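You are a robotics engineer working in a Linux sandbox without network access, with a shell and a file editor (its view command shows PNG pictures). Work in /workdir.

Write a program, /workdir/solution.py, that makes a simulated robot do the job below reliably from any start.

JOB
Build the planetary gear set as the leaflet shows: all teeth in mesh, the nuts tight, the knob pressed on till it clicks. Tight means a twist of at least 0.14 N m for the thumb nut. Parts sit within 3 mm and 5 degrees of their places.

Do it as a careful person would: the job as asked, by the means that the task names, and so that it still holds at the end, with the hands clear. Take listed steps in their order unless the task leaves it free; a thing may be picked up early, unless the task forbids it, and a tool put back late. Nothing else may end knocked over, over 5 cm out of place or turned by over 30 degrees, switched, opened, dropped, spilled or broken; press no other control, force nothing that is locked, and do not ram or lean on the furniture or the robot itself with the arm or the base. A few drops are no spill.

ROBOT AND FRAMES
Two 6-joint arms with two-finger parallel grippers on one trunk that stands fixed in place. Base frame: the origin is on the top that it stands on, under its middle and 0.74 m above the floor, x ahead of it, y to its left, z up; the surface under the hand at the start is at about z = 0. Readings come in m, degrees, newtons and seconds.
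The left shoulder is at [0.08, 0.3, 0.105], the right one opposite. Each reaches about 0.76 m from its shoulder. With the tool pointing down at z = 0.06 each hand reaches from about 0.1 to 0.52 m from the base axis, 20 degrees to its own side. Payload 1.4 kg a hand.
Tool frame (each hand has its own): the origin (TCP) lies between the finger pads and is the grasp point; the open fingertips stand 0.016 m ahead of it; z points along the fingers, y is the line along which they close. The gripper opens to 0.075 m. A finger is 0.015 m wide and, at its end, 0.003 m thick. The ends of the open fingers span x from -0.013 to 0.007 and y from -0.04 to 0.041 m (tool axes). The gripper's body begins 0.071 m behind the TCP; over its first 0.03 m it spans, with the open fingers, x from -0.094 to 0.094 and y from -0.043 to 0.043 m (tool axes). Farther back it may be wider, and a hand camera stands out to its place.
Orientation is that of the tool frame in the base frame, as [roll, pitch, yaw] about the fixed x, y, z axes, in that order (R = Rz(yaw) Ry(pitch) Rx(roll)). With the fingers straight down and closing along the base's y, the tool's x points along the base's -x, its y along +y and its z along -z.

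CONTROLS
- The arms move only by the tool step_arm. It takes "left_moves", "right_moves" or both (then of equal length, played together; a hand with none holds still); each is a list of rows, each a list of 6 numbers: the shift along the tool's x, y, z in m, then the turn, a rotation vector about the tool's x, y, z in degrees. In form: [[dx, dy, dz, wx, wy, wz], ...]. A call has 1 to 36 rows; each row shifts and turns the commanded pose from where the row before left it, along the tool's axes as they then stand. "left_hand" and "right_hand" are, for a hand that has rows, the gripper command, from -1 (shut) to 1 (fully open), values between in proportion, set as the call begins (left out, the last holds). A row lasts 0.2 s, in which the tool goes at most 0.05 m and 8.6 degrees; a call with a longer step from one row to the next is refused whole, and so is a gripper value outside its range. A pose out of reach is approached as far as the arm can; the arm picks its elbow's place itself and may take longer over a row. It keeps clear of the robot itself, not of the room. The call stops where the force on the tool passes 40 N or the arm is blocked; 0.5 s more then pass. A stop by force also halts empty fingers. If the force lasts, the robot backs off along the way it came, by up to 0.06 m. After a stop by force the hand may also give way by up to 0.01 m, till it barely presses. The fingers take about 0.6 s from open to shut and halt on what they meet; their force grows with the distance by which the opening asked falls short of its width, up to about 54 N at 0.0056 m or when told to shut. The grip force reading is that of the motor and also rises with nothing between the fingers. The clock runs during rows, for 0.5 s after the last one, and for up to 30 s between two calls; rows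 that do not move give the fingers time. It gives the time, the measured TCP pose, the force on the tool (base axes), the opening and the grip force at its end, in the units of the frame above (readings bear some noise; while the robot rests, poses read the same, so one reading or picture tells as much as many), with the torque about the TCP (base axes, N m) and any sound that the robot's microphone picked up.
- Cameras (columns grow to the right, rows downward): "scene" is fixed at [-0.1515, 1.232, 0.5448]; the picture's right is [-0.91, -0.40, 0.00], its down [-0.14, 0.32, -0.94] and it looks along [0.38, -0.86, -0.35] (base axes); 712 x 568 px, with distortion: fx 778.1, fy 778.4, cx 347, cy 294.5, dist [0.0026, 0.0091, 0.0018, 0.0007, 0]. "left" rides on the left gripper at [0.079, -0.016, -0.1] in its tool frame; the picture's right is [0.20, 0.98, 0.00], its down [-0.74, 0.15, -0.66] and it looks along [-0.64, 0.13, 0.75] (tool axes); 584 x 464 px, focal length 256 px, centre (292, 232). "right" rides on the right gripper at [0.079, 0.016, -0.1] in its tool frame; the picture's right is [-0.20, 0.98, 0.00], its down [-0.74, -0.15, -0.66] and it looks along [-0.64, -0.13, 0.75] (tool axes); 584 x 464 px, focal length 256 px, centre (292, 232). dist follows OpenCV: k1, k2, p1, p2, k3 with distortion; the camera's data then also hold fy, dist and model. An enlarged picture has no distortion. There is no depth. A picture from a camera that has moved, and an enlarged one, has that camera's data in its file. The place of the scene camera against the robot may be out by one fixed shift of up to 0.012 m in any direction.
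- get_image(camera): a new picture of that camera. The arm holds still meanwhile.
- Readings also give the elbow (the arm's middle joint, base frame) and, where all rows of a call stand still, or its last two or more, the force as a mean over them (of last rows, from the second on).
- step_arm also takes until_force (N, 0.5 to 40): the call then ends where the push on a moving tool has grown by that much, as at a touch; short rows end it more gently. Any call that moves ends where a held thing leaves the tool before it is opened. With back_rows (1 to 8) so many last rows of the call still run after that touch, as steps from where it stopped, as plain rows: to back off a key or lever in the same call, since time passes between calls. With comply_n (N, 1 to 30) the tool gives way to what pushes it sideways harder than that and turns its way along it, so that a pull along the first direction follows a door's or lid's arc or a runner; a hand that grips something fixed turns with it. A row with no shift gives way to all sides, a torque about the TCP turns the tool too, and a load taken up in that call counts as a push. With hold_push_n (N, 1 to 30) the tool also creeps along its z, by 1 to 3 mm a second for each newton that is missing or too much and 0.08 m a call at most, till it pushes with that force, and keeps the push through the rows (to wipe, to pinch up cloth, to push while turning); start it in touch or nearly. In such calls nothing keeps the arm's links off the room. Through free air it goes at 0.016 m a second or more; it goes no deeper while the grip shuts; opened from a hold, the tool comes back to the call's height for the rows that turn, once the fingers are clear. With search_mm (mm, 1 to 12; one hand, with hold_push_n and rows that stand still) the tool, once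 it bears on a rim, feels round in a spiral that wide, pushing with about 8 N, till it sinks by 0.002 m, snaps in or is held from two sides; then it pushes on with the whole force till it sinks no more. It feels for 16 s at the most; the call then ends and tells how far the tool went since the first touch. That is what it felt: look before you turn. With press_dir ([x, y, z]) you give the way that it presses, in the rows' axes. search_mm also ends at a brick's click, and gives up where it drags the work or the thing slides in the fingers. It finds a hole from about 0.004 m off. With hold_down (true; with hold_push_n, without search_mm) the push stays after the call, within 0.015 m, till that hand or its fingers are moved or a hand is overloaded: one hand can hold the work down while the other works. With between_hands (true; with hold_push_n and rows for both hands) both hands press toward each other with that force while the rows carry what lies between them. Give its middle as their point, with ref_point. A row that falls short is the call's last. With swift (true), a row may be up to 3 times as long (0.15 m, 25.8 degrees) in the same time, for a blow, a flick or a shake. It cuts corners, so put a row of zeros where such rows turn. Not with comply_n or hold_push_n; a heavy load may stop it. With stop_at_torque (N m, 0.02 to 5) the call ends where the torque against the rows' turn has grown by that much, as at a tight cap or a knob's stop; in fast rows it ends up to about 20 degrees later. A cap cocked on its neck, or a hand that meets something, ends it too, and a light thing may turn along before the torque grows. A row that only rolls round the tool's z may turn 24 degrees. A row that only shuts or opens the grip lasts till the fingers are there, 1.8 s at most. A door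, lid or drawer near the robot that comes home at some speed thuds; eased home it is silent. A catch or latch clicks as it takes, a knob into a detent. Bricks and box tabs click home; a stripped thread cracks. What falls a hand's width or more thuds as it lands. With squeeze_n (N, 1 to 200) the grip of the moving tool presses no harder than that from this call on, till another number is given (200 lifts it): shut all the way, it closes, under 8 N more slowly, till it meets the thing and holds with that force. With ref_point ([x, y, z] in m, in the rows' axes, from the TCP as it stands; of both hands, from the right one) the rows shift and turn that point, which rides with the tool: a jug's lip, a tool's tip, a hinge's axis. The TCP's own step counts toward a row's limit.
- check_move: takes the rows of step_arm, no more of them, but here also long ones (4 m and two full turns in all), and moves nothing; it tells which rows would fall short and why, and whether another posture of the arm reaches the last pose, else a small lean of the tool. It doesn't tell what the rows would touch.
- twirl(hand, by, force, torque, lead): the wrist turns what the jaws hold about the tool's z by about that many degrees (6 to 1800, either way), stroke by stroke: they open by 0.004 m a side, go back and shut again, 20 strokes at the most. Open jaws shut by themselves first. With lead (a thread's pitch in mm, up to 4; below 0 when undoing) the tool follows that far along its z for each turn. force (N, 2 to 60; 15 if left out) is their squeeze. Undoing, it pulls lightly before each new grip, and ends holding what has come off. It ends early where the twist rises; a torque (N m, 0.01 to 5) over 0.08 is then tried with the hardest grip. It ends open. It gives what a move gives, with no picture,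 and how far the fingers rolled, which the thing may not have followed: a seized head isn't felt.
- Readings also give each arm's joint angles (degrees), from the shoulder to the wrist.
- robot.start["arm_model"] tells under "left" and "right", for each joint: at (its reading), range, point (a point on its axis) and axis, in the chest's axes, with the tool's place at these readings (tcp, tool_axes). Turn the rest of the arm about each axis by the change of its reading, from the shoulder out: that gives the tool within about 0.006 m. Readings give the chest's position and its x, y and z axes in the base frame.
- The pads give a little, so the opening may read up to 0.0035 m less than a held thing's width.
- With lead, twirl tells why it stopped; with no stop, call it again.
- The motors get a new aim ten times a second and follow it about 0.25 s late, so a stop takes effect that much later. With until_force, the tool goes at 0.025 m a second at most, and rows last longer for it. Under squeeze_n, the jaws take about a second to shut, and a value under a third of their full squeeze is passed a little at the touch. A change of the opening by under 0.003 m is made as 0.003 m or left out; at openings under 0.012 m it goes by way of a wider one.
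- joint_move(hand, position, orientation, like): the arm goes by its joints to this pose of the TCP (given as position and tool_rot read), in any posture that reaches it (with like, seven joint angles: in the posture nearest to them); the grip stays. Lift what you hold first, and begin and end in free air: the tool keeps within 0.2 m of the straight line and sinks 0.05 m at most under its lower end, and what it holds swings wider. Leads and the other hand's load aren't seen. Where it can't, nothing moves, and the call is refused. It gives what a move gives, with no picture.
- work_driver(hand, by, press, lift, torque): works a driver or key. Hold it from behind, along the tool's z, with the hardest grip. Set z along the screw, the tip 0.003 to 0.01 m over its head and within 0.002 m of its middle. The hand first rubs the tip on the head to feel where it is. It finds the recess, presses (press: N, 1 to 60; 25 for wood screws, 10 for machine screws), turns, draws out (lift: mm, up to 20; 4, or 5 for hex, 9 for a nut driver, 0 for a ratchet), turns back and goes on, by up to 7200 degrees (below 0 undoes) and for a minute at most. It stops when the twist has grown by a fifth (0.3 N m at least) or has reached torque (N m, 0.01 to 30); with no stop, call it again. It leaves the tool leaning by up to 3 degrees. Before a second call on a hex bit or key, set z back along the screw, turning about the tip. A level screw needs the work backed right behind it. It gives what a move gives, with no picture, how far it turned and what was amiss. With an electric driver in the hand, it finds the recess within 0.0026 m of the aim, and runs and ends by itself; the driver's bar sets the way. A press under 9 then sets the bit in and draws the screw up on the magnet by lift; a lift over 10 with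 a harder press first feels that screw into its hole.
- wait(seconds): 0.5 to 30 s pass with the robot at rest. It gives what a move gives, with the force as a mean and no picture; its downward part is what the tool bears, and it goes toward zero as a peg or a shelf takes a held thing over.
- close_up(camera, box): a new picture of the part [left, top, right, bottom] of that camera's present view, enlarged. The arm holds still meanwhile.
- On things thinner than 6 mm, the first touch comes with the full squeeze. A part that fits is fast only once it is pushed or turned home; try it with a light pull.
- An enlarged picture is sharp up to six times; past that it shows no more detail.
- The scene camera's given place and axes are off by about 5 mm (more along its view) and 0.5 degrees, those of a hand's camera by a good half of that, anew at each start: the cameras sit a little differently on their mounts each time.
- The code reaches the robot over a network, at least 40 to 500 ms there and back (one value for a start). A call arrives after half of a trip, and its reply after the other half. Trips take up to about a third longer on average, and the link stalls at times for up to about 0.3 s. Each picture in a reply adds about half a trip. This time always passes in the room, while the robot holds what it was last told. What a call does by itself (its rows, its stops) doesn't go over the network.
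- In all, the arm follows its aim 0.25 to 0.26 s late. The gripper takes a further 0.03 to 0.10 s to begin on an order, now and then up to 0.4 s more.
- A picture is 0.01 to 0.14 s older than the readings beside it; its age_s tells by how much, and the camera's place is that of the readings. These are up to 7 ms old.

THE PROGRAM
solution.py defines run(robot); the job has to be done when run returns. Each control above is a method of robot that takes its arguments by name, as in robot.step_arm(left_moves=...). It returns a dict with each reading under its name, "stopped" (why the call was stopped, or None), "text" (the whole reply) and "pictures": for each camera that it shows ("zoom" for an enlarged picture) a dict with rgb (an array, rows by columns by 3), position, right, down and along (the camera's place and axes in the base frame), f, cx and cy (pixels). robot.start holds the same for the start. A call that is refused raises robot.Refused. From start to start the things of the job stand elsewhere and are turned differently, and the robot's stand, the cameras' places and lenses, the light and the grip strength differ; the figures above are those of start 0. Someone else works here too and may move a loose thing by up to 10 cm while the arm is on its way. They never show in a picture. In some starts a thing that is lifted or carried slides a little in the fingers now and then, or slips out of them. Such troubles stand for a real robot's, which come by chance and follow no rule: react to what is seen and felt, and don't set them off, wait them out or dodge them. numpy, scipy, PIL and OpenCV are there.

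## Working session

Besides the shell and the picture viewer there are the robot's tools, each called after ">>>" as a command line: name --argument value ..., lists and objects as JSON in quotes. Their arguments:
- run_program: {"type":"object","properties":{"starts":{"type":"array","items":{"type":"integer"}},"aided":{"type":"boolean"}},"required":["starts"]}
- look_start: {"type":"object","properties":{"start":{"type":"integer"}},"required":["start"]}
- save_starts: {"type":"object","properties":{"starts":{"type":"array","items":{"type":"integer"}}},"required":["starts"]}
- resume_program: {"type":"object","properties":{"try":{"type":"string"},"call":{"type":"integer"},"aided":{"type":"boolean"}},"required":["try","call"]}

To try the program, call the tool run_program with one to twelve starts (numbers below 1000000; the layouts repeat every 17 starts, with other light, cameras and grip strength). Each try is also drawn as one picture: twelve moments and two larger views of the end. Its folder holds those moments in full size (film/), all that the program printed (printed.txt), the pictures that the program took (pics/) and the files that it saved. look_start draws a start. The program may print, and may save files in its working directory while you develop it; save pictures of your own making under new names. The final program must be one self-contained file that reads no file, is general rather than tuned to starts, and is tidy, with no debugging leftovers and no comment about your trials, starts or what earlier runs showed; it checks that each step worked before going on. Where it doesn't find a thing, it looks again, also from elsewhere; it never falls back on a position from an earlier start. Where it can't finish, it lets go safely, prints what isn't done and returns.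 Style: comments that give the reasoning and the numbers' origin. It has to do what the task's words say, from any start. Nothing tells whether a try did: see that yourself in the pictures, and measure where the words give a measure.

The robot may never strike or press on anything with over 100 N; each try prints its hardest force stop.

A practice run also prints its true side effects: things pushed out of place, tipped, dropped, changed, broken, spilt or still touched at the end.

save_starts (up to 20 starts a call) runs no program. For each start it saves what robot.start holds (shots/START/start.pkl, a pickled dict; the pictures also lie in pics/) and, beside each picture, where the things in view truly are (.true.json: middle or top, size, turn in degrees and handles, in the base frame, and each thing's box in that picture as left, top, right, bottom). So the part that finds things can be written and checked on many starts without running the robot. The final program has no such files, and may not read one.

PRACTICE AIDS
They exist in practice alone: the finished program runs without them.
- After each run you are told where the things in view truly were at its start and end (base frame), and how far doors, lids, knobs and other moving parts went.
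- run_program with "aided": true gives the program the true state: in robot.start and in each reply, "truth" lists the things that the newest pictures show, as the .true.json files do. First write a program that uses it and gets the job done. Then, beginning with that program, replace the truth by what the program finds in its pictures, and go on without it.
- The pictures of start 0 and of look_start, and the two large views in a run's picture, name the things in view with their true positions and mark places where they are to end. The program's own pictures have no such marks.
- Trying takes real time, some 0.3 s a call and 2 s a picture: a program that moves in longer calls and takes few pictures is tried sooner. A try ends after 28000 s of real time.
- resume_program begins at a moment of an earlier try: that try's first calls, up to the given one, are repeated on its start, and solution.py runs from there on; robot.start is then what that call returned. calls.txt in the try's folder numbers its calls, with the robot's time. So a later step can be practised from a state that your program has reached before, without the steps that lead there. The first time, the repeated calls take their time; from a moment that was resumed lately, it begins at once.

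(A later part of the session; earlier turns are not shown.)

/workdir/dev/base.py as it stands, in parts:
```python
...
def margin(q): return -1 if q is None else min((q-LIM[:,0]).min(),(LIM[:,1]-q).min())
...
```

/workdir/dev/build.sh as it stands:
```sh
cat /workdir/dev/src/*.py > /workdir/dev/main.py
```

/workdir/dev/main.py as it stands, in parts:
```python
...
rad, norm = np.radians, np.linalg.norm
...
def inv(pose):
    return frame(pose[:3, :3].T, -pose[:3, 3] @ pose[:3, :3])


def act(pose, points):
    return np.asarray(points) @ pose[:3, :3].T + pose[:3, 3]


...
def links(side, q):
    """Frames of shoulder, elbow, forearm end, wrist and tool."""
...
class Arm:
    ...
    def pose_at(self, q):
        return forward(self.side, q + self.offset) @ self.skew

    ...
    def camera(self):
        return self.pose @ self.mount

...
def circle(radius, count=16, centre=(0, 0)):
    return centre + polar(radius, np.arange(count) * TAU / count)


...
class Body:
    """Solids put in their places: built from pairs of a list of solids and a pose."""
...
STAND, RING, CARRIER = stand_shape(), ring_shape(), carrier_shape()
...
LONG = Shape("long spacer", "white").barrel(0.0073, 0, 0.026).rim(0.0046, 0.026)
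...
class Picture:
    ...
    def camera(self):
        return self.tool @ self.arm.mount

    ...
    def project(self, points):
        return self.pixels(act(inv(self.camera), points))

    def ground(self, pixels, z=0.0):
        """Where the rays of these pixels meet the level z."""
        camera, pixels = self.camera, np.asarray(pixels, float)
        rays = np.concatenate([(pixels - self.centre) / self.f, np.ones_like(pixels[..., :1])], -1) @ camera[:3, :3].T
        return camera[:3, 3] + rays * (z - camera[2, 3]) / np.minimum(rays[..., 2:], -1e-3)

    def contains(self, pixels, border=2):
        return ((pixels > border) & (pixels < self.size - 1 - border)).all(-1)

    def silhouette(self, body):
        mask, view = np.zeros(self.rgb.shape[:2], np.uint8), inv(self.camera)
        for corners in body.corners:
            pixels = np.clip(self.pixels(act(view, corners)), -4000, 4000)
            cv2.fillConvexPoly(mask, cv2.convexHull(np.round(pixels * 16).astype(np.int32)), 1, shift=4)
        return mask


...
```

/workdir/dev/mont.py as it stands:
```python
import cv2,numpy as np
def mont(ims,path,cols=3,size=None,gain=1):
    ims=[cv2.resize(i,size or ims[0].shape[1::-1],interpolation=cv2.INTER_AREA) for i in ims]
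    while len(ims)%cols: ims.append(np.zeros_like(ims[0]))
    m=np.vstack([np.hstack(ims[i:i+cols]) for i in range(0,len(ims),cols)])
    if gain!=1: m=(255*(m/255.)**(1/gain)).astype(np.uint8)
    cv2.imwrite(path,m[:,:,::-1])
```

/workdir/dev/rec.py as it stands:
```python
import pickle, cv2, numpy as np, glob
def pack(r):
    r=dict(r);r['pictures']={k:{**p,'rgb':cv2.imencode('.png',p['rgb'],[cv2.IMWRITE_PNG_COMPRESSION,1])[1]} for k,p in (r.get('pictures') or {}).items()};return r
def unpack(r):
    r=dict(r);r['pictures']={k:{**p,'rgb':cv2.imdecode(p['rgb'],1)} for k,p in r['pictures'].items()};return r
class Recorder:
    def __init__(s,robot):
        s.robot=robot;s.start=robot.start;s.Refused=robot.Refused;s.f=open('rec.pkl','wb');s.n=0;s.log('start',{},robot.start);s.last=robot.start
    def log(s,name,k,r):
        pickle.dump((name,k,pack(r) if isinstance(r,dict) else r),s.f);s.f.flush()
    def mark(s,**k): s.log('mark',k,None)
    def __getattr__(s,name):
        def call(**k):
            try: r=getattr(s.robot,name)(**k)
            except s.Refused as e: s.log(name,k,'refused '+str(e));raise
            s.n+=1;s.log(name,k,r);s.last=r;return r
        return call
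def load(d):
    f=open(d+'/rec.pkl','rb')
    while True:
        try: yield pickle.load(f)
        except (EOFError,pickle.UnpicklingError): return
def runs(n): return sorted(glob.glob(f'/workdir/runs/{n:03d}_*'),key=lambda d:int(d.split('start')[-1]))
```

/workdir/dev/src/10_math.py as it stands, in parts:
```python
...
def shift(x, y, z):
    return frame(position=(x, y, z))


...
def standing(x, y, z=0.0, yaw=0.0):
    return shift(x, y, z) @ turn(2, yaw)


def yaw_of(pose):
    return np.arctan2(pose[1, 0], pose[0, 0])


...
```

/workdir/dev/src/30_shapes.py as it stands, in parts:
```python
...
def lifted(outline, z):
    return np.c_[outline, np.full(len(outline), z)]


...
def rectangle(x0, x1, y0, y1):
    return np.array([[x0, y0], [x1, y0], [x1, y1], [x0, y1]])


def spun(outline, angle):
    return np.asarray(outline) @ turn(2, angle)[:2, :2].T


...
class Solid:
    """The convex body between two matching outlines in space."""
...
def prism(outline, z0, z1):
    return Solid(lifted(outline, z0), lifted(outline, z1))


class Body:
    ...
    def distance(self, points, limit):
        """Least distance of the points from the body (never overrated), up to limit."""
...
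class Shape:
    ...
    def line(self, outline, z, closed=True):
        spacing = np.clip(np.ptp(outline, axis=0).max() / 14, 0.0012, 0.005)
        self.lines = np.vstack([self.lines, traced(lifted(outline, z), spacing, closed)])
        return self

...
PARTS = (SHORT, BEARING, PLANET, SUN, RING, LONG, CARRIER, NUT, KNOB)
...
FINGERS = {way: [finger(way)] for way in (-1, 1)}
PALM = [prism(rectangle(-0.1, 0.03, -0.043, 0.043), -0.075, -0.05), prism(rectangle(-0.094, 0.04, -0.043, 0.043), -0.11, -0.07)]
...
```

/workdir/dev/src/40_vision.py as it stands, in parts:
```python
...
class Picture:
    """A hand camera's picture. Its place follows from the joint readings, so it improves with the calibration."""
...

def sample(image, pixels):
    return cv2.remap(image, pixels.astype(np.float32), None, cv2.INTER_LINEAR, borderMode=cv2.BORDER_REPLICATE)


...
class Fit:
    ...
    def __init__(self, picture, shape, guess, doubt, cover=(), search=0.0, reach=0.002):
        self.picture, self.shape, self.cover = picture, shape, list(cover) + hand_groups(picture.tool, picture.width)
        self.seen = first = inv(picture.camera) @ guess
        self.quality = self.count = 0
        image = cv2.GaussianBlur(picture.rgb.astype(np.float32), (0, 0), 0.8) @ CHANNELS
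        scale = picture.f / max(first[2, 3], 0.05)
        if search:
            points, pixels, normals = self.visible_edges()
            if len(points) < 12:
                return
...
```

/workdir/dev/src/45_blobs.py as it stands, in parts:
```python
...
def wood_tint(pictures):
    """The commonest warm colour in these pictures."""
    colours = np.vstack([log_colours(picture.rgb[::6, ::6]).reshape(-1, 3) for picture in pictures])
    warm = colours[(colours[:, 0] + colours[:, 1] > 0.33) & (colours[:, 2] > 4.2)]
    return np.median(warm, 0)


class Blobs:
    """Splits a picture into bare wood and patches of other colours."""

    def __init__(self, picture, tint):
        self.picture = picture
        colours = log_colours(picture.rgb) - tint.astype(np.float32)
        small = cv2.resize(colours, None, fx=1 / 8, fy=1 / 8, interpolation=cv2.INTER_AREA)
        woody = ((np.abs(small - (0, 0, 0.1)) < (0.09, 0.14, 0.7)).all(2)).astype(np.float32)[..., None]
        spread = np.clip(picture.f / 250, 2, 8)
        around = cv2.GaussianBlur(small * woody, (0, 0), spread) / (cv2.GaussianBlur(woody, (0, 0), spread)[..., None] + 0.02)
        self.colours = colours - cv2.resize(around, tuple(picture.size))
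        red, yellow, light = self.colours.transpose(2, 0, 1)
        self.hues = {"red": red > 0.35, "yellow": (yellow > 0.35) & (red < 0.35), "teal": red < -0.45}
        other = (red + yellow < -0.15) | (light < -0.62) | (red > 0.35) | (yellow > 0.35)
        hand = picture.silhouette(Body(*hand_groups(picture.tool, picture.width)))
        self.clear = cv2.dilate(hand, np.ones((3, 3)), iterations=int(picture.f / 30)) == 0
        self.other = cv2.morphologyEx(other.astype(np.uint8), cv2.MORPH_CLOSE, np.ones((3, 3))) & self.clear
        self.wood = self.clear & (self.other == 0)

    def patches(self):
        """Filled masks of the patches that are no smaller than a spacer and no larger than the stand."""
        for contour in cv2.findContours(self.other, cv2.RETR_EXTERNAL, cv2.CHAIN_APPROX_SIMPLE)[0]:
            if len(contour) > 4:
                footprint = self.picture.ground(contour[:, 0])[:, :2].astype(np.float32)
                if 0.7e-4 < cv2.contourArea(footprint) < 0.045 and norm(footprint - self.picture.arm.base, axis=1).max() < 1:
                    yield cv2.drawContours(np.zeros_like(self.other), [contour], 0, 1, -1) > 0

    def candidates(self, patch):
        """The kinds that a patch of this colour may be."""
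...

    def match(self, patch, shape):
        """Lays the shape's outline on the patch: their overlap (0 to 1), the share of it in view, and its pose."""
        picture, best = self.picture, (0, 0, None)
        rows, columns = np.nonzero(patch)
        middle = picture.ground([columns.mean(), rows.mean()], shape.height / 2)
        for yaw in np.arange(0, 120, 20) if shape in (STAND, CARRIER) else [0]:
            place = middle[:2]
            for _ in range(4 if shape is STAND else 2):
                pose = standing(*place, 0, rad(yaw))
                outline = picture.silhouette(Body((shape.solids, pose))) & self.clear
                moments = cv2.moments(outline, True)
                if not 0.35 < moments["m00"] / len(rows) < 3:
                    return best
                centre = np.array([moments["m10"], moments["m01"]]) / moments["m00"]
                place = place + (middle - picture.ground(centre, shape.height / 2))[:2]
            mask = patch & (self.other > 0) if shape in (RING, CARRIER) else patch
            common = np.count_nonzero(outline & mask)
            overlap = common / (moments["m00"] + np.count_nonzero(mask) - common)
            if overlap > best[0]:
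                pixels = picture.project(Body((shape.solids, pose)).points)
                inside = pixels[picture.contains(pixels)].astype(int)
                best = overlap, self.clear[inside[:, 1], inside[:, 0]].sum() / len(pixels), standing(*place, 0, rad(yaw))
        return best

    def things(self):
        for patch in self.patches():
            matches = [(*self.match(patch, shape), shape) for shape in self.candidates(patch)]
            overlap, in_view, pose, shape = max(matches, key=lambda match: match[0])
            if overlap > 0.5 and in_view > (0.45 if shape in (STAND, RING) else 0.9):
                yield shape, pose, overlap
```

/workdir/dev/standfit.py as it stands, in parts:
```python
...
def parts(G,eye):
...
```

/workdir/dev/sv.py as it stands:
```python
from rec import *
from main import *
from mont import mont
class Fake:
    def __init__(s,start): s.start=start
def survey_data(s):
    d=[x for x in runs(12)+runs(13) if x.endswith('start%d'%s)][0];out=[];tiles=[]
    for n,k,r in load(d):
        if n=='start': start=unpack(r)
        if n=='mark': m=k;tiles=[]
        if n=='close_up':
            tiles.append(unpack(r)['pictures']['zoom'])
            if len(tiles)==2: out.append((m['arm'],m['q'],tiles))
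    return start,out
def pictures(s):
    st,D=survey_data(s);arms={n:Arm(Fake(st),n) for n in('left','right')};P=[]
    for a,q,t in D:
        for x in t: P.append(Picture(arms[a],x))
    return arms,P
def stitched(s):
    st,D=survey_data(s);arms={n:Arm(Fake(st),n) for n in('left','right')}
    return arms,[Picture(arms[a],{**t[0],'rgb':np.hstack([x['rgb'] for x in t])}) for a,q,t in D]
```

View /workdir/dev/a.png

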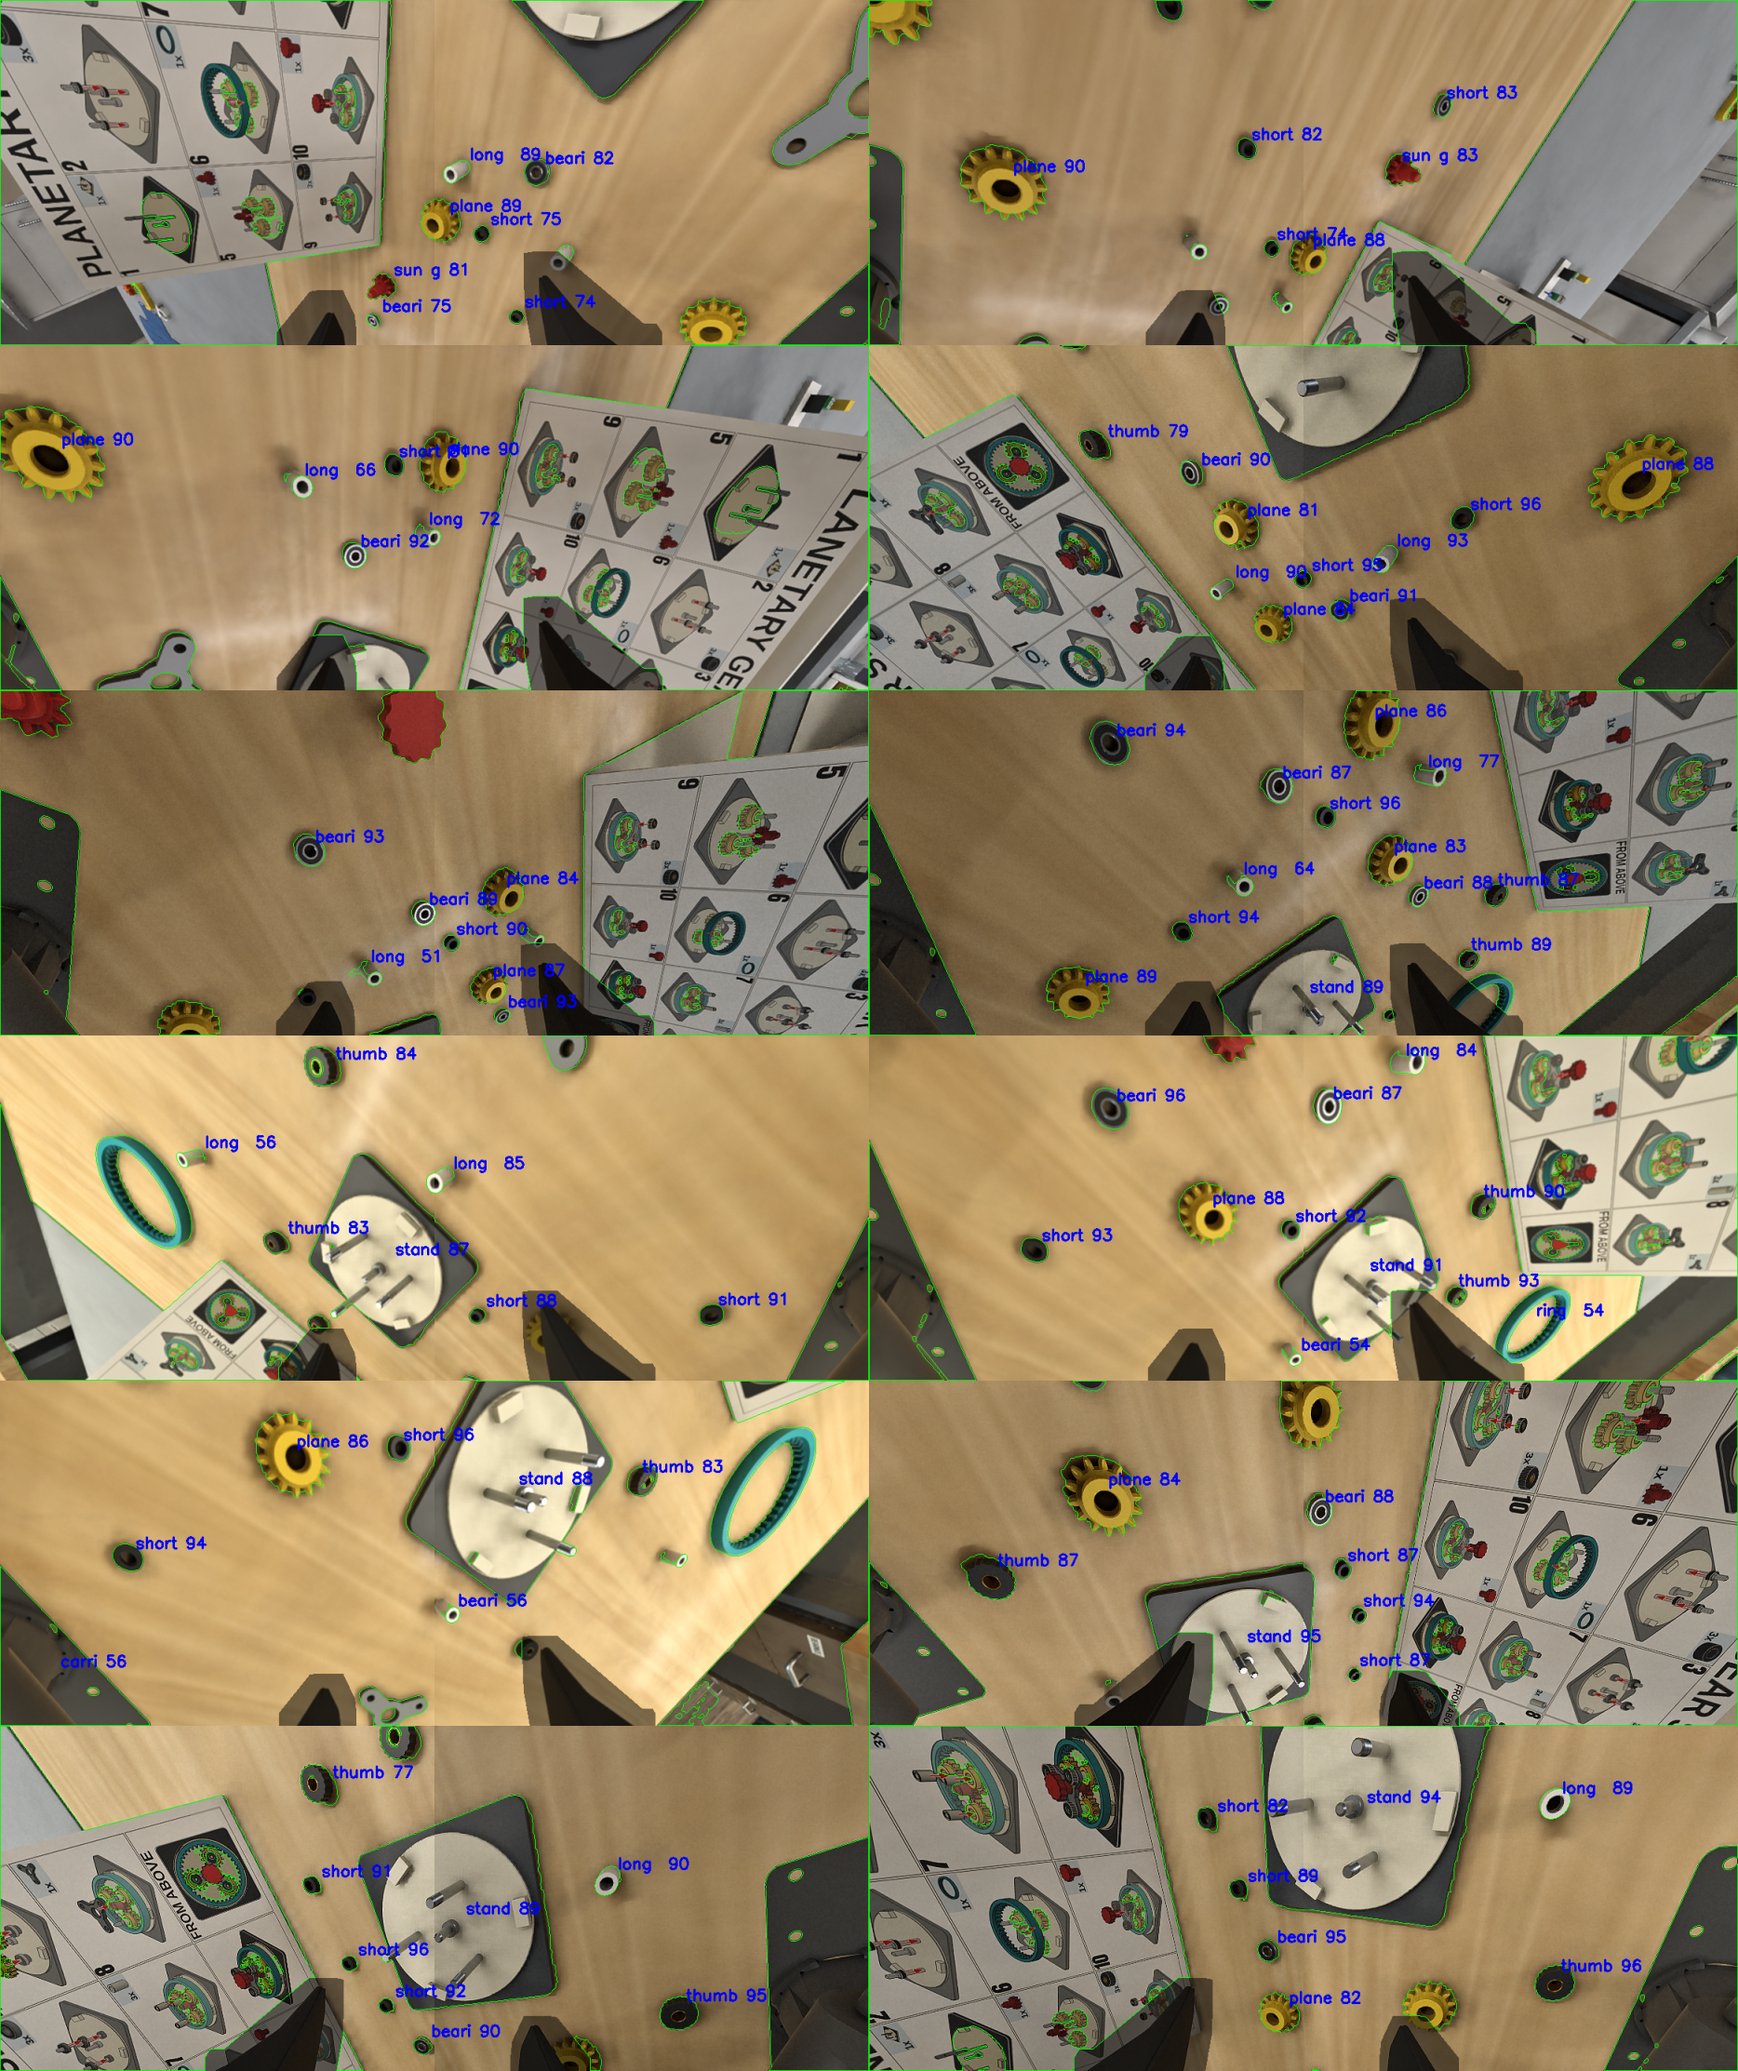

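```bash
cd /workdir/dev; python3 - <<'E'
import re
s=open('src/45_blobs.py').read()
s=s.replace('''        self.wood = self.clear & (self.other == 0)
''','''        self.wood = self.clear & (self.other == 0)
        self.pale = red + yellow < -0.08
''')
a=s.index('    def match(self');
s=s[:a]+'''    def match(self, patch, shape):
        """Lays the shape's outline on the patch; gives their overlap (0 to 1) and the shape's pose."""
        picture, best = self.picture, (0, None)
        if shape is LONG:  # its shaded flank mirrors the wood, and is only a little paler
            patch = patch | self.pale & (cv2.dilate(patch.astype(np.uint8), np.ones((3, 3)), iterations=int(np.sqrt(patch.sum()) / 2)) > 0)
        if shape is CARRIER:
            patch = patch & (self.other > 0)
        if shape is RING:
            patch = hull_of(patch) & self.clear
        rows, columns = np.nonzero(patch)
        middle = picture.ground([columns.mean(), rows.mean()], shape.height / 2)
        for yaw in rad(np.arange(0, 120, 20)) if shape in (STAND, CARRIER) else [0]:
            place = middle[:2]
            for _ in range(4 if shape in (STAND, RING) else 2):
                outline = picture.silhouette(Body((shape.solids, standing(*place, 0, yaw)))) > 0
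                outline = (hull_of(outline) if shape is RING else outline) & self.clear
                moments = cv2.moments(outline.astype(np.uint8), True)
                if not 0.35 < moments["m00"] / len(rows) < 3:
                    return best
                centre = np.array([moments["m10"], moments["m01"]]) / moments["m00"]
                place = place + (middle - picture.ground(centre, shape.height / 2))[:2]
            common = np.count_nonzero(outline & patch)
            best = max(best, (common / (moments["m00"] + len(rows) - common), standing(*place, 0, yaw)), key=lambda match: match[0])
        return best

    def share_in_view(self, shape, pose):
        pixels = self.picture.project(act(pose, np.vstack([solid.points for solid in shape.solids])))
        inside = pixels[self.picture.contains(pixels, 4)].astype(int)
        return self.clear[inside[:, 1], inside[:, 0]].sum() / len(pixels)

    def things(self):
        """Shape, pose and overlap of what the patches most likely are. Only large things may be partly out of view."""
        for patch in self.patches():
            cut = (patch & self.border).any()
            shapes = [shape for shape in self.candidates(patch) if not cut or shape in (STAND, RING)]
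            matches = [(*self.match(patch, shape), shape) for shape in shapes]
            overlap, pose, shape = max(matches, key=lambda match: match[0], default=(0, None, None))
            if overlap > (0.7 if cut else 0.5) and self.share_in_view(shape, pose) > 0.45:
                yield shape, pose, overlap

'''
s=s.replace('''        self.pale =''','''        self.border = cv2.erode(self.clear.astype(np.uint8), np.ones((3, 3)), borderValue=0) == 0
        self.pale =''')
s=s.replace('''class Blobs:''','''def hull_of(mask):
    corners = cv2.findNonZero(mask.astype(np.uint8))
    return mask if corners is None else cv2.fillConvexPoly(np.zeros(mask.shape, np.uint8), cv2.convexHull(corners), 1) > 0


class Blobs:''')
open('src/45_blobs.py','w').write(s)
E
sh build.sh
cat > t.py <<'E'
from sv import *
import time,sys
ims=[];out={}
X,Y=np.meshgrid(np.arange(1.1,-0.15,-0.005),np.arange(0.9,-0.9,-0.005),indexing='ij');G=np.dstack([X,Y,0*X])
for s in range(17):
    arms,P=stitched(s);tint={n:wood_tint([p for p in P if p.arm.name==n]) for n in arms}
    W=np.zeros(X.shape);N=W.copy();Pp=W.copy();D=[]
    for p in P:
        B=Blobs(p,tint[p.arm.name]);D+=[(p.arm.name,sh.name,pose[:2,3],o,norm(pose[:3,3]-p.camera[:3,3])) for sh,pose,o in B.things()]
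        uv=p.project(G).astype(np.float32);f=lambda m:cv2.remap(m.astype(np.float32),uv,None,cv2.INTER_NEAREST)
        near=norm(G[...,:2]-p.arm.base,axis=2)<0.9
        l=B.colours[...,2];ink=cv2.blur((cv2.medianBlur(l,5)-cv2.blur(l,(9,9))<-0.12).astype(np.float32),(41,41))>0.03
        W+=f(B.wood)*near;N+=f(B.clear)*near;Pp+=f((B.other>0)&ink&(l>-0.6))*near
    im=(np.dstack([W,Pp,N>0])/np.dstack([N+1e-6,N+1e-6,0*N+3])*255).astype(np.uint8);out[s]=(D,W,N,Pp)
    for a,n,xy,o,d in D: cv2.circle(im,(int((0.9-xy[1])*200),int((1.1-xy[0])*200)),1,(255,255,255) if a=='left' else (0,0,0),-1)
    cv2.putText(im,str(s),(5,20),0,.7,(255,255,255),2);ims.append(im)
mont(ims,'a.png',5);pickle.dump(out,open('maps.pkl','wb'))
E
time python3 t.py
```

```text
real	0m58.470s
user	0m58.437s
sys	0m0.496s
```

View /workdir/dev/a.png

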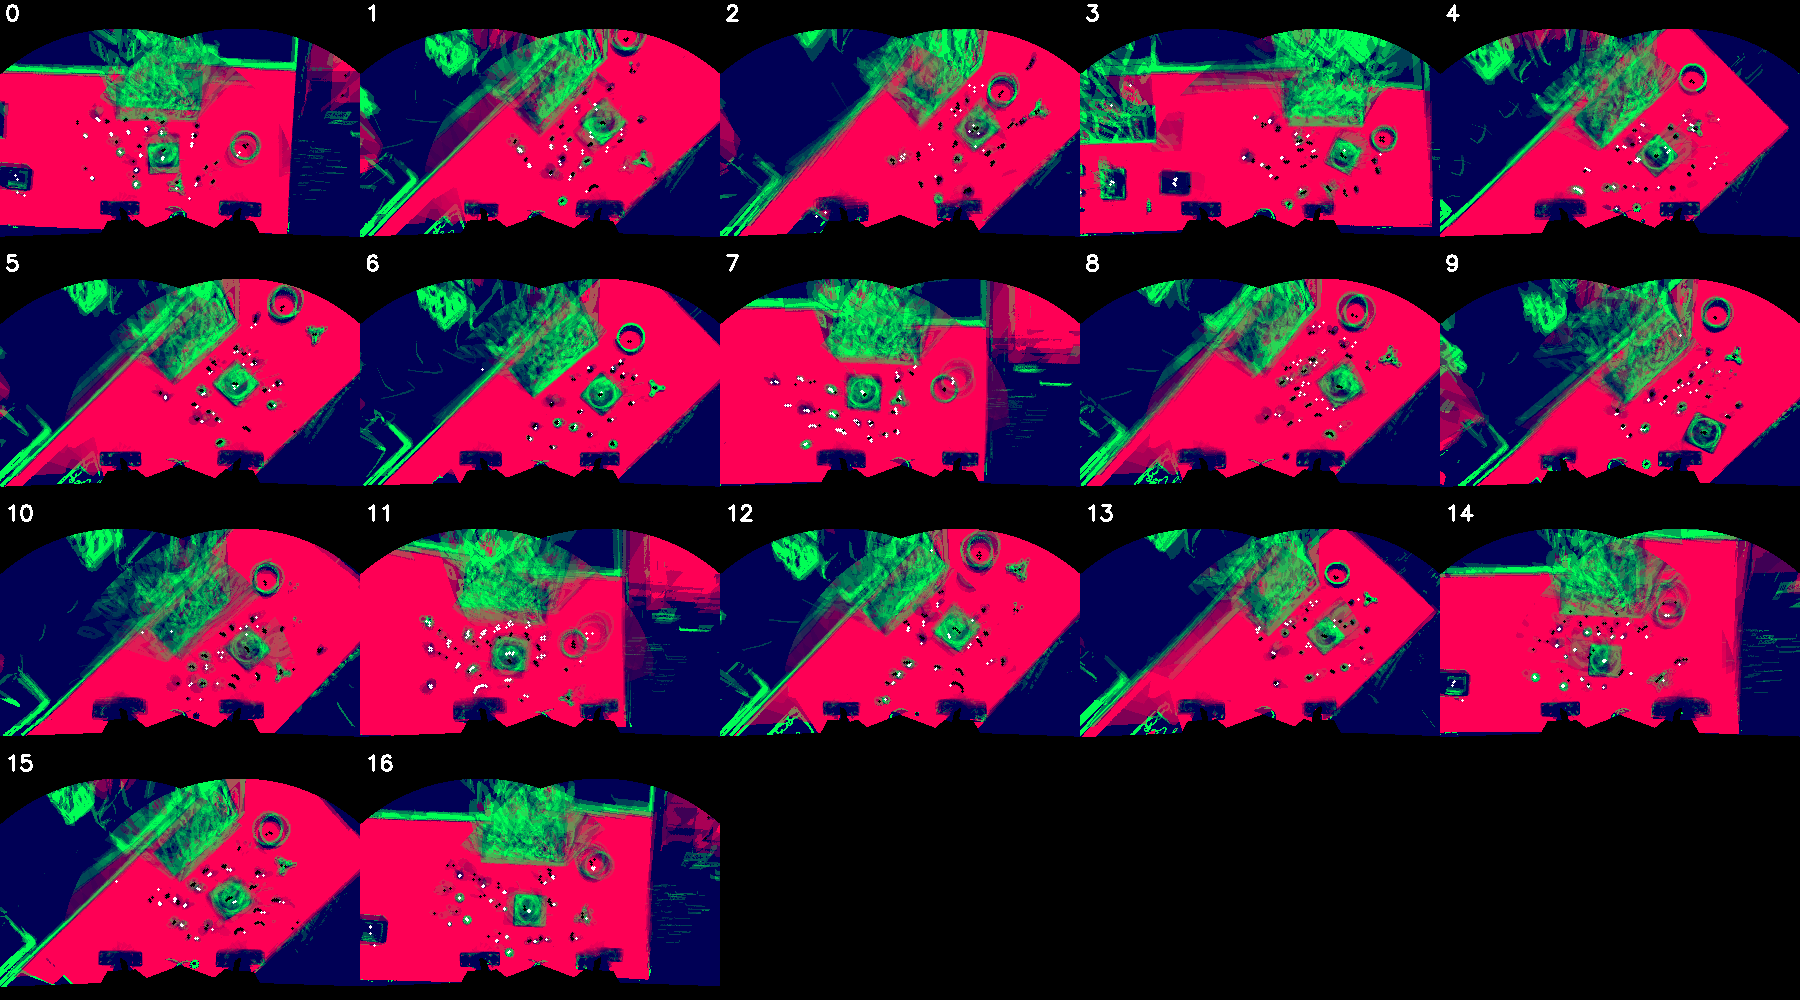

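```bash
cd /workdir/dev; python3 - <<'E'
s=open('src/30_shapes.py').read()
a=s.index('PALM = ')
s=s[:a]+'''PALM = [prism(rectangle(-0.1, 0.01, -0.043, 0.043), -0.075, -0.054), prism(rectangle(-0.094, 0.02, -0.043, 0.043), -0.125, -0.07)]
CAMERA = [prism(rectangle(0.02, 0.094, -0.03, 0.03), -0.125, -0.092)]
# One box round each of upper arm, forearm, wrist motor and roll motor, in the frames that links() gives.
LINKS = [[prism(rectangle(-0.04, 0.04, -0.045, 0.045), 0, 0.3)],
         [prism(rectangle(0, 0.27, -0.04, 0.04), 0.01, 0.1)],
         [prism(rectangle(0.035, 0.112, -0.036, 0.036), -0.04, 0.103)],
         [prism(rectangle(0.03, 0.09, -0.036, 0.036), -0.036, 0.036)]]
# The arms' feet and the leaning pole between them.
TRUNK = [prism(circle(0.048, 16, (-0.005, 0.005)), 0, 0.04),
         Solid(lifted(circle(0.04, 16, (-0.005, 0.005)), 0.04), lifted(circle(0.03, 16, (-0.25, 0.005)), 0.6))]
for foot in (-0.3, 0.3):
    TRUNK += [prism(rectangle(0.022, 0.098, foot - 0.102, foot + 0.102), 0, 0.008), prism(circle(0.05, 16, (0.06, foot)), 0, 0.14)]
# The leaflet's easel: its foot line runs along y through the origin, and its board leans back toward +x.
LEAFLET_WIDTH = 0.405
LEAFLET = [Solid(lifted(rectangle(0, 0.2, -0.215, 0.215), 0), lifted(rectangle(0.14, 0.2, -0.215, 0.215), 0.28))]


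def hand_groups(tool, width):
    return [(FINGERS[way], tool @ shift(0, way * width / 2, 0)) for way in (-1, 1)] + [(PALM, tool)]

'''
open('src/30_shapes.py','w').write(s)
s=open('src/40_vision.py').read()
s=s.replace('''        self.picture, self.shape, self.cover = picture, shape, list(cover) + hand_groups(picture.tool, picture.width)''',
'''        self.picture, self.shape = picture, shape
        self.cover = [] if cover is None else list(cover) + hand_groups(picture.tool, picture.width)''')
s=s.replace('''def sample(image''','''def photograph(arm, points=None):
    """The hand camera's view, enlarged round these points (by 6 at most, past which it gains no detail)."""
    if points is None:
        return Picture(arm, arm.robot.get_image(camera=arm.name)["pictures"][arm.name])
    whole = Picture(arm, arm.robot.start["pictures"][arm.name])
    pixels = np.clip(whole.pixels(act(inv(arm.camera), points)), 0, whole.size)
    half = whole.size / 2 * np.clip((np.ptp(pixels, axis=0) / whole.size).max(), 1 / 6, 0.99)
    middle = np.clip((pixels.min(0) + pixels.max(0)) / 2, half, whole.size - half)
    box = np.r_[middle - half, middle + half].astype(int).tolist()
    return Picture(arm, arm.robot.close_up(camera=arm.name, box=box)["pictures"]["zoom"])


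def surroundings(shape, pose, margin):
    """Points that a picture has to hold in order to show the shape with this margin."""
    outline = circle(shape.radius + margin)
    return act(pose, np.vstack([lifted(outline, 0), lifted(outline, shape.height)]))


def sample(image''')
open('src/40_vision.py','w').write(s)
E
cat > src/50_bench.py <<'E'

# ---------------------------------------------------------------- what stands where, and free paths


class Thing:
    def __init__(self, shape, pose):
        self.shape, self.pose = shape, pose
        self.votes = {}  # evidence for each kind that it may be
        self.weight = 0.0

    @property
    def place(self):
        return self.pose[:2, 3]

    def add(self, shape, pose, weight):
        self.votes[shape] = self.votes.get(shape, 0) + weight
        self.shape = max(self.votes, key=self.votes.get)
        self.weight += weight
        self.pose = self.pose @ shift(*act(inv(self.pose), pose[:3, 3]) * weight / self.weight)


def gather(sightings):
    """Merges sightings (shape, pose, weight) that lie close together into things, the best attested first."""
    things = []
    for shape, pose, weight in sorted(sightings, key=lambda sighting: -sighting[2]):
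        def gap(thing):
            return norm(thing.place - pose[:2, 3]) / (0.012 + 0.7 * min(shape.radius, thing.shape.radius))
        thing = min(things, key=gap, default=None)
        if thing is None or gap(thing) > 1:
            thing = Thing(shape, pose)
            things.append(thing)
        thing.add(shape, pose, weight)
    return sorted(things, key=lambda thing: -thing.weight)


class TableMap:
    """The table from above in cells of 5 mm: how often each was seen, as bare wood, and as printed paper."""

    CELL, CORNER, SIZE = 0.005, np.array([-0.2, -1.0]), (260, 400)

    def __init__(self):
        cells = np.moveaxis(np.indices(self.SIZE), 0, -1)
        self.points = np.dstack([self.CORNER + cells * self.CELL, np.zeros(self.SIZE)])
        self.layers = np.zeros(self.SIZE + (3,), np.float32)

    def add(self, blobs):
        picture, light = blobs.picture, blobs.colours[..., 2]
        strokes = cv2.medianBlur(light, 5) - cv2.blur(light, (9, 9)) < -0.12
        printed = (blobs.other > 0) & (cv2.blur(strokes.astype(np.float32), (41, 41)) > 0.03)
        layers = np.dstack([blobs.clear, blobs.wood, printed]).astype(np.float32)
        layers = cv2.remap(layers, picture.project(self.points).astype(np.float32), None, cv2.INTER_NEAREST)
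        # Errors of the camera's tilt grow with the square of the range, so near views count for more.
        self.layers += layers / (norm(self.points - picture.camera[:3, 3], axis=2)[..., None] / 0.5) ** 4

    def shares(self, places):
        """Shares of wood and of print at these places; none where the table was never seen."""
        cells = ((places - self.CORNER) / self.CELL)[..., ::-1].astype(np.float32)
        layers = cv2.remap(self.layers, cells.reshape(-1, cells.shape[-2], 2), None, cv2.INTER_LINEAR)
        return (layers[..., 1:] / (layers[..., :1] + 1e-3)).reshape(places.shape)

    def leaflet(self, stand):
        """The leaflet's foot line: print behind it, wood before it and beside it. It faces the stand."""
        across = np.linspace(-0.48, 0.48, 13) * LEAFLET_WIDTH
        face = np.array([(x, y) for x in (0.004, 0.015, 0.04, 0.09) for y in across])
        front = np.array([(x, y) for x in (-0.006, -0.015, -0.03) for y in across])
        sides = np.array([(x, way * y * LEAFLET_WIDTH) for x in (0.005, 0.02) for y in (0.52, 0.55, 0.6) for way in (-1, 1)])

        def score(places, yaw):
            wood, printed = np.moveaxis(self.shares(places[:, None] + spun(np.vstack([face, front, sides]), yaw)), 2, 0)
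            return (printed - wood)[:, :len(face)].mean(1) + wood[:, len(face):].mean(1)

        def grid(span, step):
            return np.array(list(itertools.product(np.arange(-span, span + step / 2, step), repeat=2)))

        best = -np.inf, None, None
        for yaw in rad(np.arange(-90, 91, 4)):
            places = stand + spun(grid(0.3, 0.012) + (0.4, 0), yaw)
            scores = score(places, yaw)
            best = max(best, (scores.max(), places[scores.argmax()], yaw), key=lambda found: found[0])
        for yaw in best[2] + rad(np.arange(-4, 4.1, 1)):
            places = best[1] + grid(0.018, 0.003)
            scores = score(places, yaw)
            best = max(best, (scores.max(), places[scores.argmax()], yaw), key=lambda found: found[0])
        return standing(*best[1], 0, best[2]) if best[0] > 0.8 else None


class Room:
    """Measures how clear one arm, with its fingers at this width and this load, is of the given obstacles."""

    def __init__(self, arm, obstacles, width, load=None):
        self.arm, self.obstacles = arm, Body(*obstacles)
        groups = hand_groups(np.eye(4), width) + [(CAMERA, np.eye(4))]
        self.bulk = Body(*groups[2:]).points
        self.hand = Body(*groups, *([(load.shape.solids, load.pose)] if load else []))

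    def gap(self, q, limit=0.03):
        """Least distance from any obstacle, and of the hand's body from the table, up to limit."""
        frames = links(self.arm.side, q + self.arm.offset)
        tool = frames[-1] @ self.arm.skew
        points = [act(tool, self.hand.points)] + [act(pose, link[0].points) for pose, link in zip(frames[1:], LINKS[1:])]
        gap = min(limit, act(tool, self.bulk)[:, 2].min())
        gap = self.obstacles.distance(np.vstack(points), gap) if gap > 0 else gap
        return self.hand.distance(act(inv(tool), self.obstacles.points), gap) if gap > 0 else gap

    def height(self, q):
        return act(self.arm.pose_at(q), self.hand.points)[:, 2].min()

    def route(self, goal):
        """Joint-space legs to the goal that keep clear of everything and stay above the loose parts."""
        start = self.arm.q
        gap = min(0.025, self.gap(start), self.gap(goal)) - 0.003
        height = min(0.08, self.height(start), self.height(goal)) - 0.004

        def detours(q):
            raised = [q - rad([0, lift, 0, 0, 0, 0]) for lift in (8, 16)]
            return [[]] + [[via] for via in raised + [tucked(q)]] + [[raised[0], tucked(q)]]

        def clear(a, b):
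            count = 2 + int(np.abs((b - a) * (0.5, 0.5, 0.4, 0.25, 0.2, 0.15)).sum() / 0.015)
            shares = sorted(np.arange(1, count + 1) / count, key=lambda share: abs(share - 0.5))
            return all(self.height(q) > height and self.gap(q, gap + 0.001) > gap for q in a + np.outer(shares, b - a))

        paths = [out + back[::-1] + [goal] for out in detours(start) for back in detours(goal)]
        known = {}
        for path in sorted(paths, key=lambda path: np.abs(np.diff([start] + path, axis=0)).sum()):
            for a, b in zip([start] + path, path):
                key = a.tobytes(), b.tobytes()
                known[key] = known[key] if key in known else clear(a, b)
                if not known[key]:
                    break
            else:
                return path
        return None


def tucked(q):
    """The arm drawn in over its own foot, the hand 0.25 m up: above the parts and short of the leaflet."""
    return np.r_[q[0], rad([-30, 102, 80, 90]), q[5]]

E
sh build.sh
cat > t.py <<'E'
from sv import *
import time,sys
ims=[];TR=pickle.load(open('truth.pkl','rb'))
for s in range(17):
    arms,P=stitched(s);n='left' if s in(0,7,11,14,16) else 'right';P=[p for p in P if p.arm.name==n];tint=wood_tint(P)
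    M=TableMap();S=[]
    for p in P:
        B=Blobs(p,tint);M.add(B);S+=[(sh,pose,o**4) for sh,pose,o in B.things()]
    T=gather(S);st=[t for t in T if t.shape is STAND];t0=time.time();L=M.leaflet(st[0].place)
    print(s,[(t.place.round(2),round(t.weight,1)) for t in st],None if L is None else (L[:2,3].round(3),round(np.degrees(yaw_of(L)))),round(time.time()-t0,2),
      {sh.name[:5]:[round(t.weight,1) for t in T if t.shape is sh] for sh in PARTS})
    im=(M.layers[...,[1,2,0]]/(M.layers[...,:1]+1e-3)*[255,255,80]).astype(np.uint8).copy()
    px=lambda xy:tuple(((xy-M.CORNER)/M.CELL).astype(int)[::-1].tolist())
    if L is not None: cv2.line(im,px(act(L,(0,-.2025,0))[:2]),px(act(L,(0,.2025,0))[:2]),(255,255,255),1)
    ims.append(im[::-1,::-1])
mont(ims,'a.png',5)
E
time python3 t.py | sed 's/np.float64//g;s/array//g;s/[()]//g'
```

```text
0 [[0.31, 0.09], 2.8, [0.22, 0.82], 1.0, [0.22, 1.09], 0.3] [0.507, 0.112], 0 0.46 {'short': [2.0, 1.8, 1.1], 'beari': [4.1, 3.5, 2.6, 0.2], 'plane': [4.8, 2.2, 2.2], 'sun g': [3.0], 'ring ': [1.6], 'long ': [0.1, 0.1], 'carri': [0.2, 0.1], 'thumb': [2.9, 1.7, 1.2], 'knob': [2.3]}
1 [[ 0.49, -0.31], 3.3] [ 0.676, -0.189], 45 0.47 {'short': [4.4, 4.2, 3.7, 2.7, 0.6], 'beari': [3.7, 3.6, 3.1], 'plane': [3.0, 1.1, 0.9], 'sun g': [3.0], 'ring ': [1.3], 'long ': [2.4, 1.8, 0.4, 0.2, 0.1], 'carri': [1.8], 'thumb': [2.4, 1.8, 1.3], 'knob': [2.8]}
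2 [[ 0.45, -0.38], 3.8] [ 0.65 , -0.275], 46 0.5 {'short': [2.6, 2.2, 1.1, 0.9, 0.4, 0.2, 0.1], 'beari': [2.9, 2.7, 2.6, 0.5], 'plane': [2.6, 2.0], 'sun g': [3.6], 'ring ': [2.6], 'long ': [2.3, 2.2, 0.3, 0.1], 'carri': [1.1], 'thumb': [1.7, 1.1, 1.1, 1.1, 0.5], 'knob': [5.2]}
3 [[ 0.32, -0.41], 3.0, [0.17, 0.35], 0.3] [ 0.471, -0.333], 0 0.46 {'short': [2.0, 1.3, 1.1, 0.8, 0.8, 0.5], 'beari': [2.0, 1.5, 1.0], 'plane': [3.4, 2.6, 1.3], 'sun g': [1.9], 'ring ': [2.9], 'long ': [3.9, 3.0, 1.6, 0.5], 'carri': [1.0], 'thumb': [2.9, 2.7, 2.2], 'knob': [1.4]}
4 [[ 0.32, -0.18], 4.6] [ 0.489, -0.05 ], 43 0.43 {'short': [4.4, 2.7, 0.7], 'beari': [3.3, 1.7, 0.2], 'plane': [1.4, 0.6], 'sun g': [], 'ring ': [2.8], 'long ': [3.1, 2.1, 1.6], 'carri': [1.8], 'thumb': [7.0, 3.3, 2.6], 'knob': [2.3]}
5 [[ 0.43, -0.27], 3.5] [ 0.587, -0.108], 41 0.44 {'short': [5.6, 4.0, 3.5, 3.0], 'beari': [3.7, 3.2, 2.9], 'plane': [4.4, 3.5, 2.4], 'sun g': [1.2], 'ring ': [1.3], 'long ': [2.2, 1.2, 1.2, 0.2], 'carri': [0.7], 'thumb': [3.6, 2.0, 1.7], 'knob': [2.8]}
6 [[ 0.38, -0.3 ], 2.8] [ 0.507, -0.14 ], 39 0.46 {'short': [2.5, 2.0, 1.3], 'beari': [4.9, 1.8, 1.5], 'plane': [4.5, 2.8, 2.1], 'sun g': [1.9], 'ring ': [2.6], 'long ': [2.8, 1.9, 0.9], 'carri': [2.0], 'thumb': [6.4, 2.7, 2.4], 'knob': [3.1]}
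7 [[0.39, 0.19], 4.6, [0.19, 1.02], 1.0] [0.58 , 0.081], 4 0.41 {'short': [2.7, 2.2, 2.1, 1.4, 1.4], 'beari': [5.5, 3.8, 3.4, 3.3, 1.6], 'plane': [3.0, 2.5, 1.8], 'sun g': [1.1, 0.5], 'ring ': [1.1], 'long ': [1.0, 0.5, 0.3, 0.1], 'carri': [1.5, 0.2], 'thumb': [5.2, 3.4, 2.3], 'knob': [3.6]}
8 [[ 0.42, -0.4 ], 3.0] [ 0.666, -0.15 ], 50 0.46 {'short': [2.5, 2.2, 1.8, 1.7, 1.7, 1.6], 'beari': [3.4, 3.4, 1.6, 1.5], 'plane': [5.5, 2.1, 2.1], 'sun g': [1.0], 'ring ': [1.0], 'long ': [1.4, 1.3, 1.2, 0.9, 0.6], 'carri': [0.8], 'thumb': [1.4, 1.4, 1.0], 'knob': [2.6]}
9 [[ 0.19, -0.42], 5.5] [ 0.496, -0.203], 43 0.45 {'short': [3.8, 3.2, 1.6], 'beari': [4.2, 3.8, 3.4], 'plane': [1.9, 1.8, 0.5], 'sun g': [2.9], 'ring ': [1.9], 'long ': [0.4], 'carri': [0.6], 'thumb': [2.1, 2.1, 1.6], 'knob': [2.9]}
10 [[ 0.35, -0.34], 4.3] [ 0.437, -0.073], 44 0.47 {'short': [3.7, 3.4, 2.4, 0.8], 'beari': [7.1, 4.2, 3.2, 2.3], 'plane': [3.0, 2.6, 1.8], 'sun g': [0.5], 'ring ': [1.8], 'long ': [0.8, 0.1], 'carri': [1.2], 'thumb': [2.5, 2.3, 2.3], 'knob': [2.1]}
11 [[0.33, 0.15], 4.5] [0.555, 0.197], -4 0.45 {'short': [3.0, 2.5, 1.6, 0.6, 0.6, 0.4], 'beari': [3.6, 3.5, 3.1, 0.8, 0.8], 'plane': [2.7, 2.0, 1.4], 'sun g': [2.0], 'ring ': [0.9], 'long ': [1.8, 1.3, 0.6, 0.2], 'carri': [0.2], 'thumb': [3.6, 2.9, 1.6, 1.6, 1.6, 0.4], 'knob': [2.5]}
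12 [[ 0.45, -0.28], 3.6] [ 0.629, -0.081], 44 0.46 {'short': [5.2, 4.0, 4.0, 2.5, 0.8, 0.6, 0.5], 'beari': [3.2, 1.3, 0.8], 'plane': [2.5, 1.4, 0.4], 'sun g': [2.1], 'ring ': [1.4], 'long ': [2.4, 1.2, 0.8, 0.5, 0.2, 0.1], 'carri': [0.6], 'thumb': [2.8, 1.3, 0.8], 'knob': [1.4]}
13 [[ 0.42, -0.32], 2.4] [ 0.727, -0.695], -44 0.45 {'short': [3.2, 1.7, 1.4, 0.4], 'beari': [2.3, 2.1, 1.6, 1.5], 'plane': [4.3, 2.8, 2.1], 'sun g': [1.4], 'ring ': [0.9], 'long ': [0.9, 0.4, 0.3], 'carri': [0.4], 'thumb': [1.8], 'knob': [2.0]}
14 [[0.3 , 0.08], 3.9, [0.18, 0.83], 1.2] [0.522, 0.089], -3 0.46 {'short': [3.4, 1.7, 1.7], 'beari': [3.9, 3.6, 3.2], 'plane': [5.1, 3.8, 2.8], 'sun g': [2.6], 'ring ': [2.5], 'long ': [3.8, 0.5, 0.3, 0.3], 'carri': [0.3, 0.1], 'thumb': [2.5, 1.3, 0.6], 'knob': [3.1]}
15 [[ 0.36, -0.24], 4.2] [ 0.606, -0.121], 43 0.46 {'short': [2.7, 2.1, 1.3, 0.9, 0.8, 0.5], 'beari': [6.0, 2.5, 2.2, 1.2, 0.2], 'plane': [2.2, 1.5, 0.5], 'sun g': [2.2], 'ring ': [1.4], 'long ': [2.1, 1.9, 1.4, 1.0, 0.2, 0.1], 'carri': [0.5], 'thumb': [3.3, 2.2, 2.2], 'knob': [1.4]}
16 [[0.3 , 0.06], 4.0, [0.21, 0.85], 1.2] [0.531, 0.071], -3 0.44 {'short': [5.0, 2.9, 2.0], 'beari': [3.9, 3.7, 3.2], 'plane': [3.2, 2.7, 1.9], 'sun g': [2.5], 'ring ': [3.3], 'long ': [4.4, 3.3, 1.5, 0.2], 'carri': [0.6, 0.1], 'thumb': [1.3, 0.9, 0.5], 'knob': [3.1]}
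real	0m53.824s
user	0m54.343s
sys	0m0.859s
```

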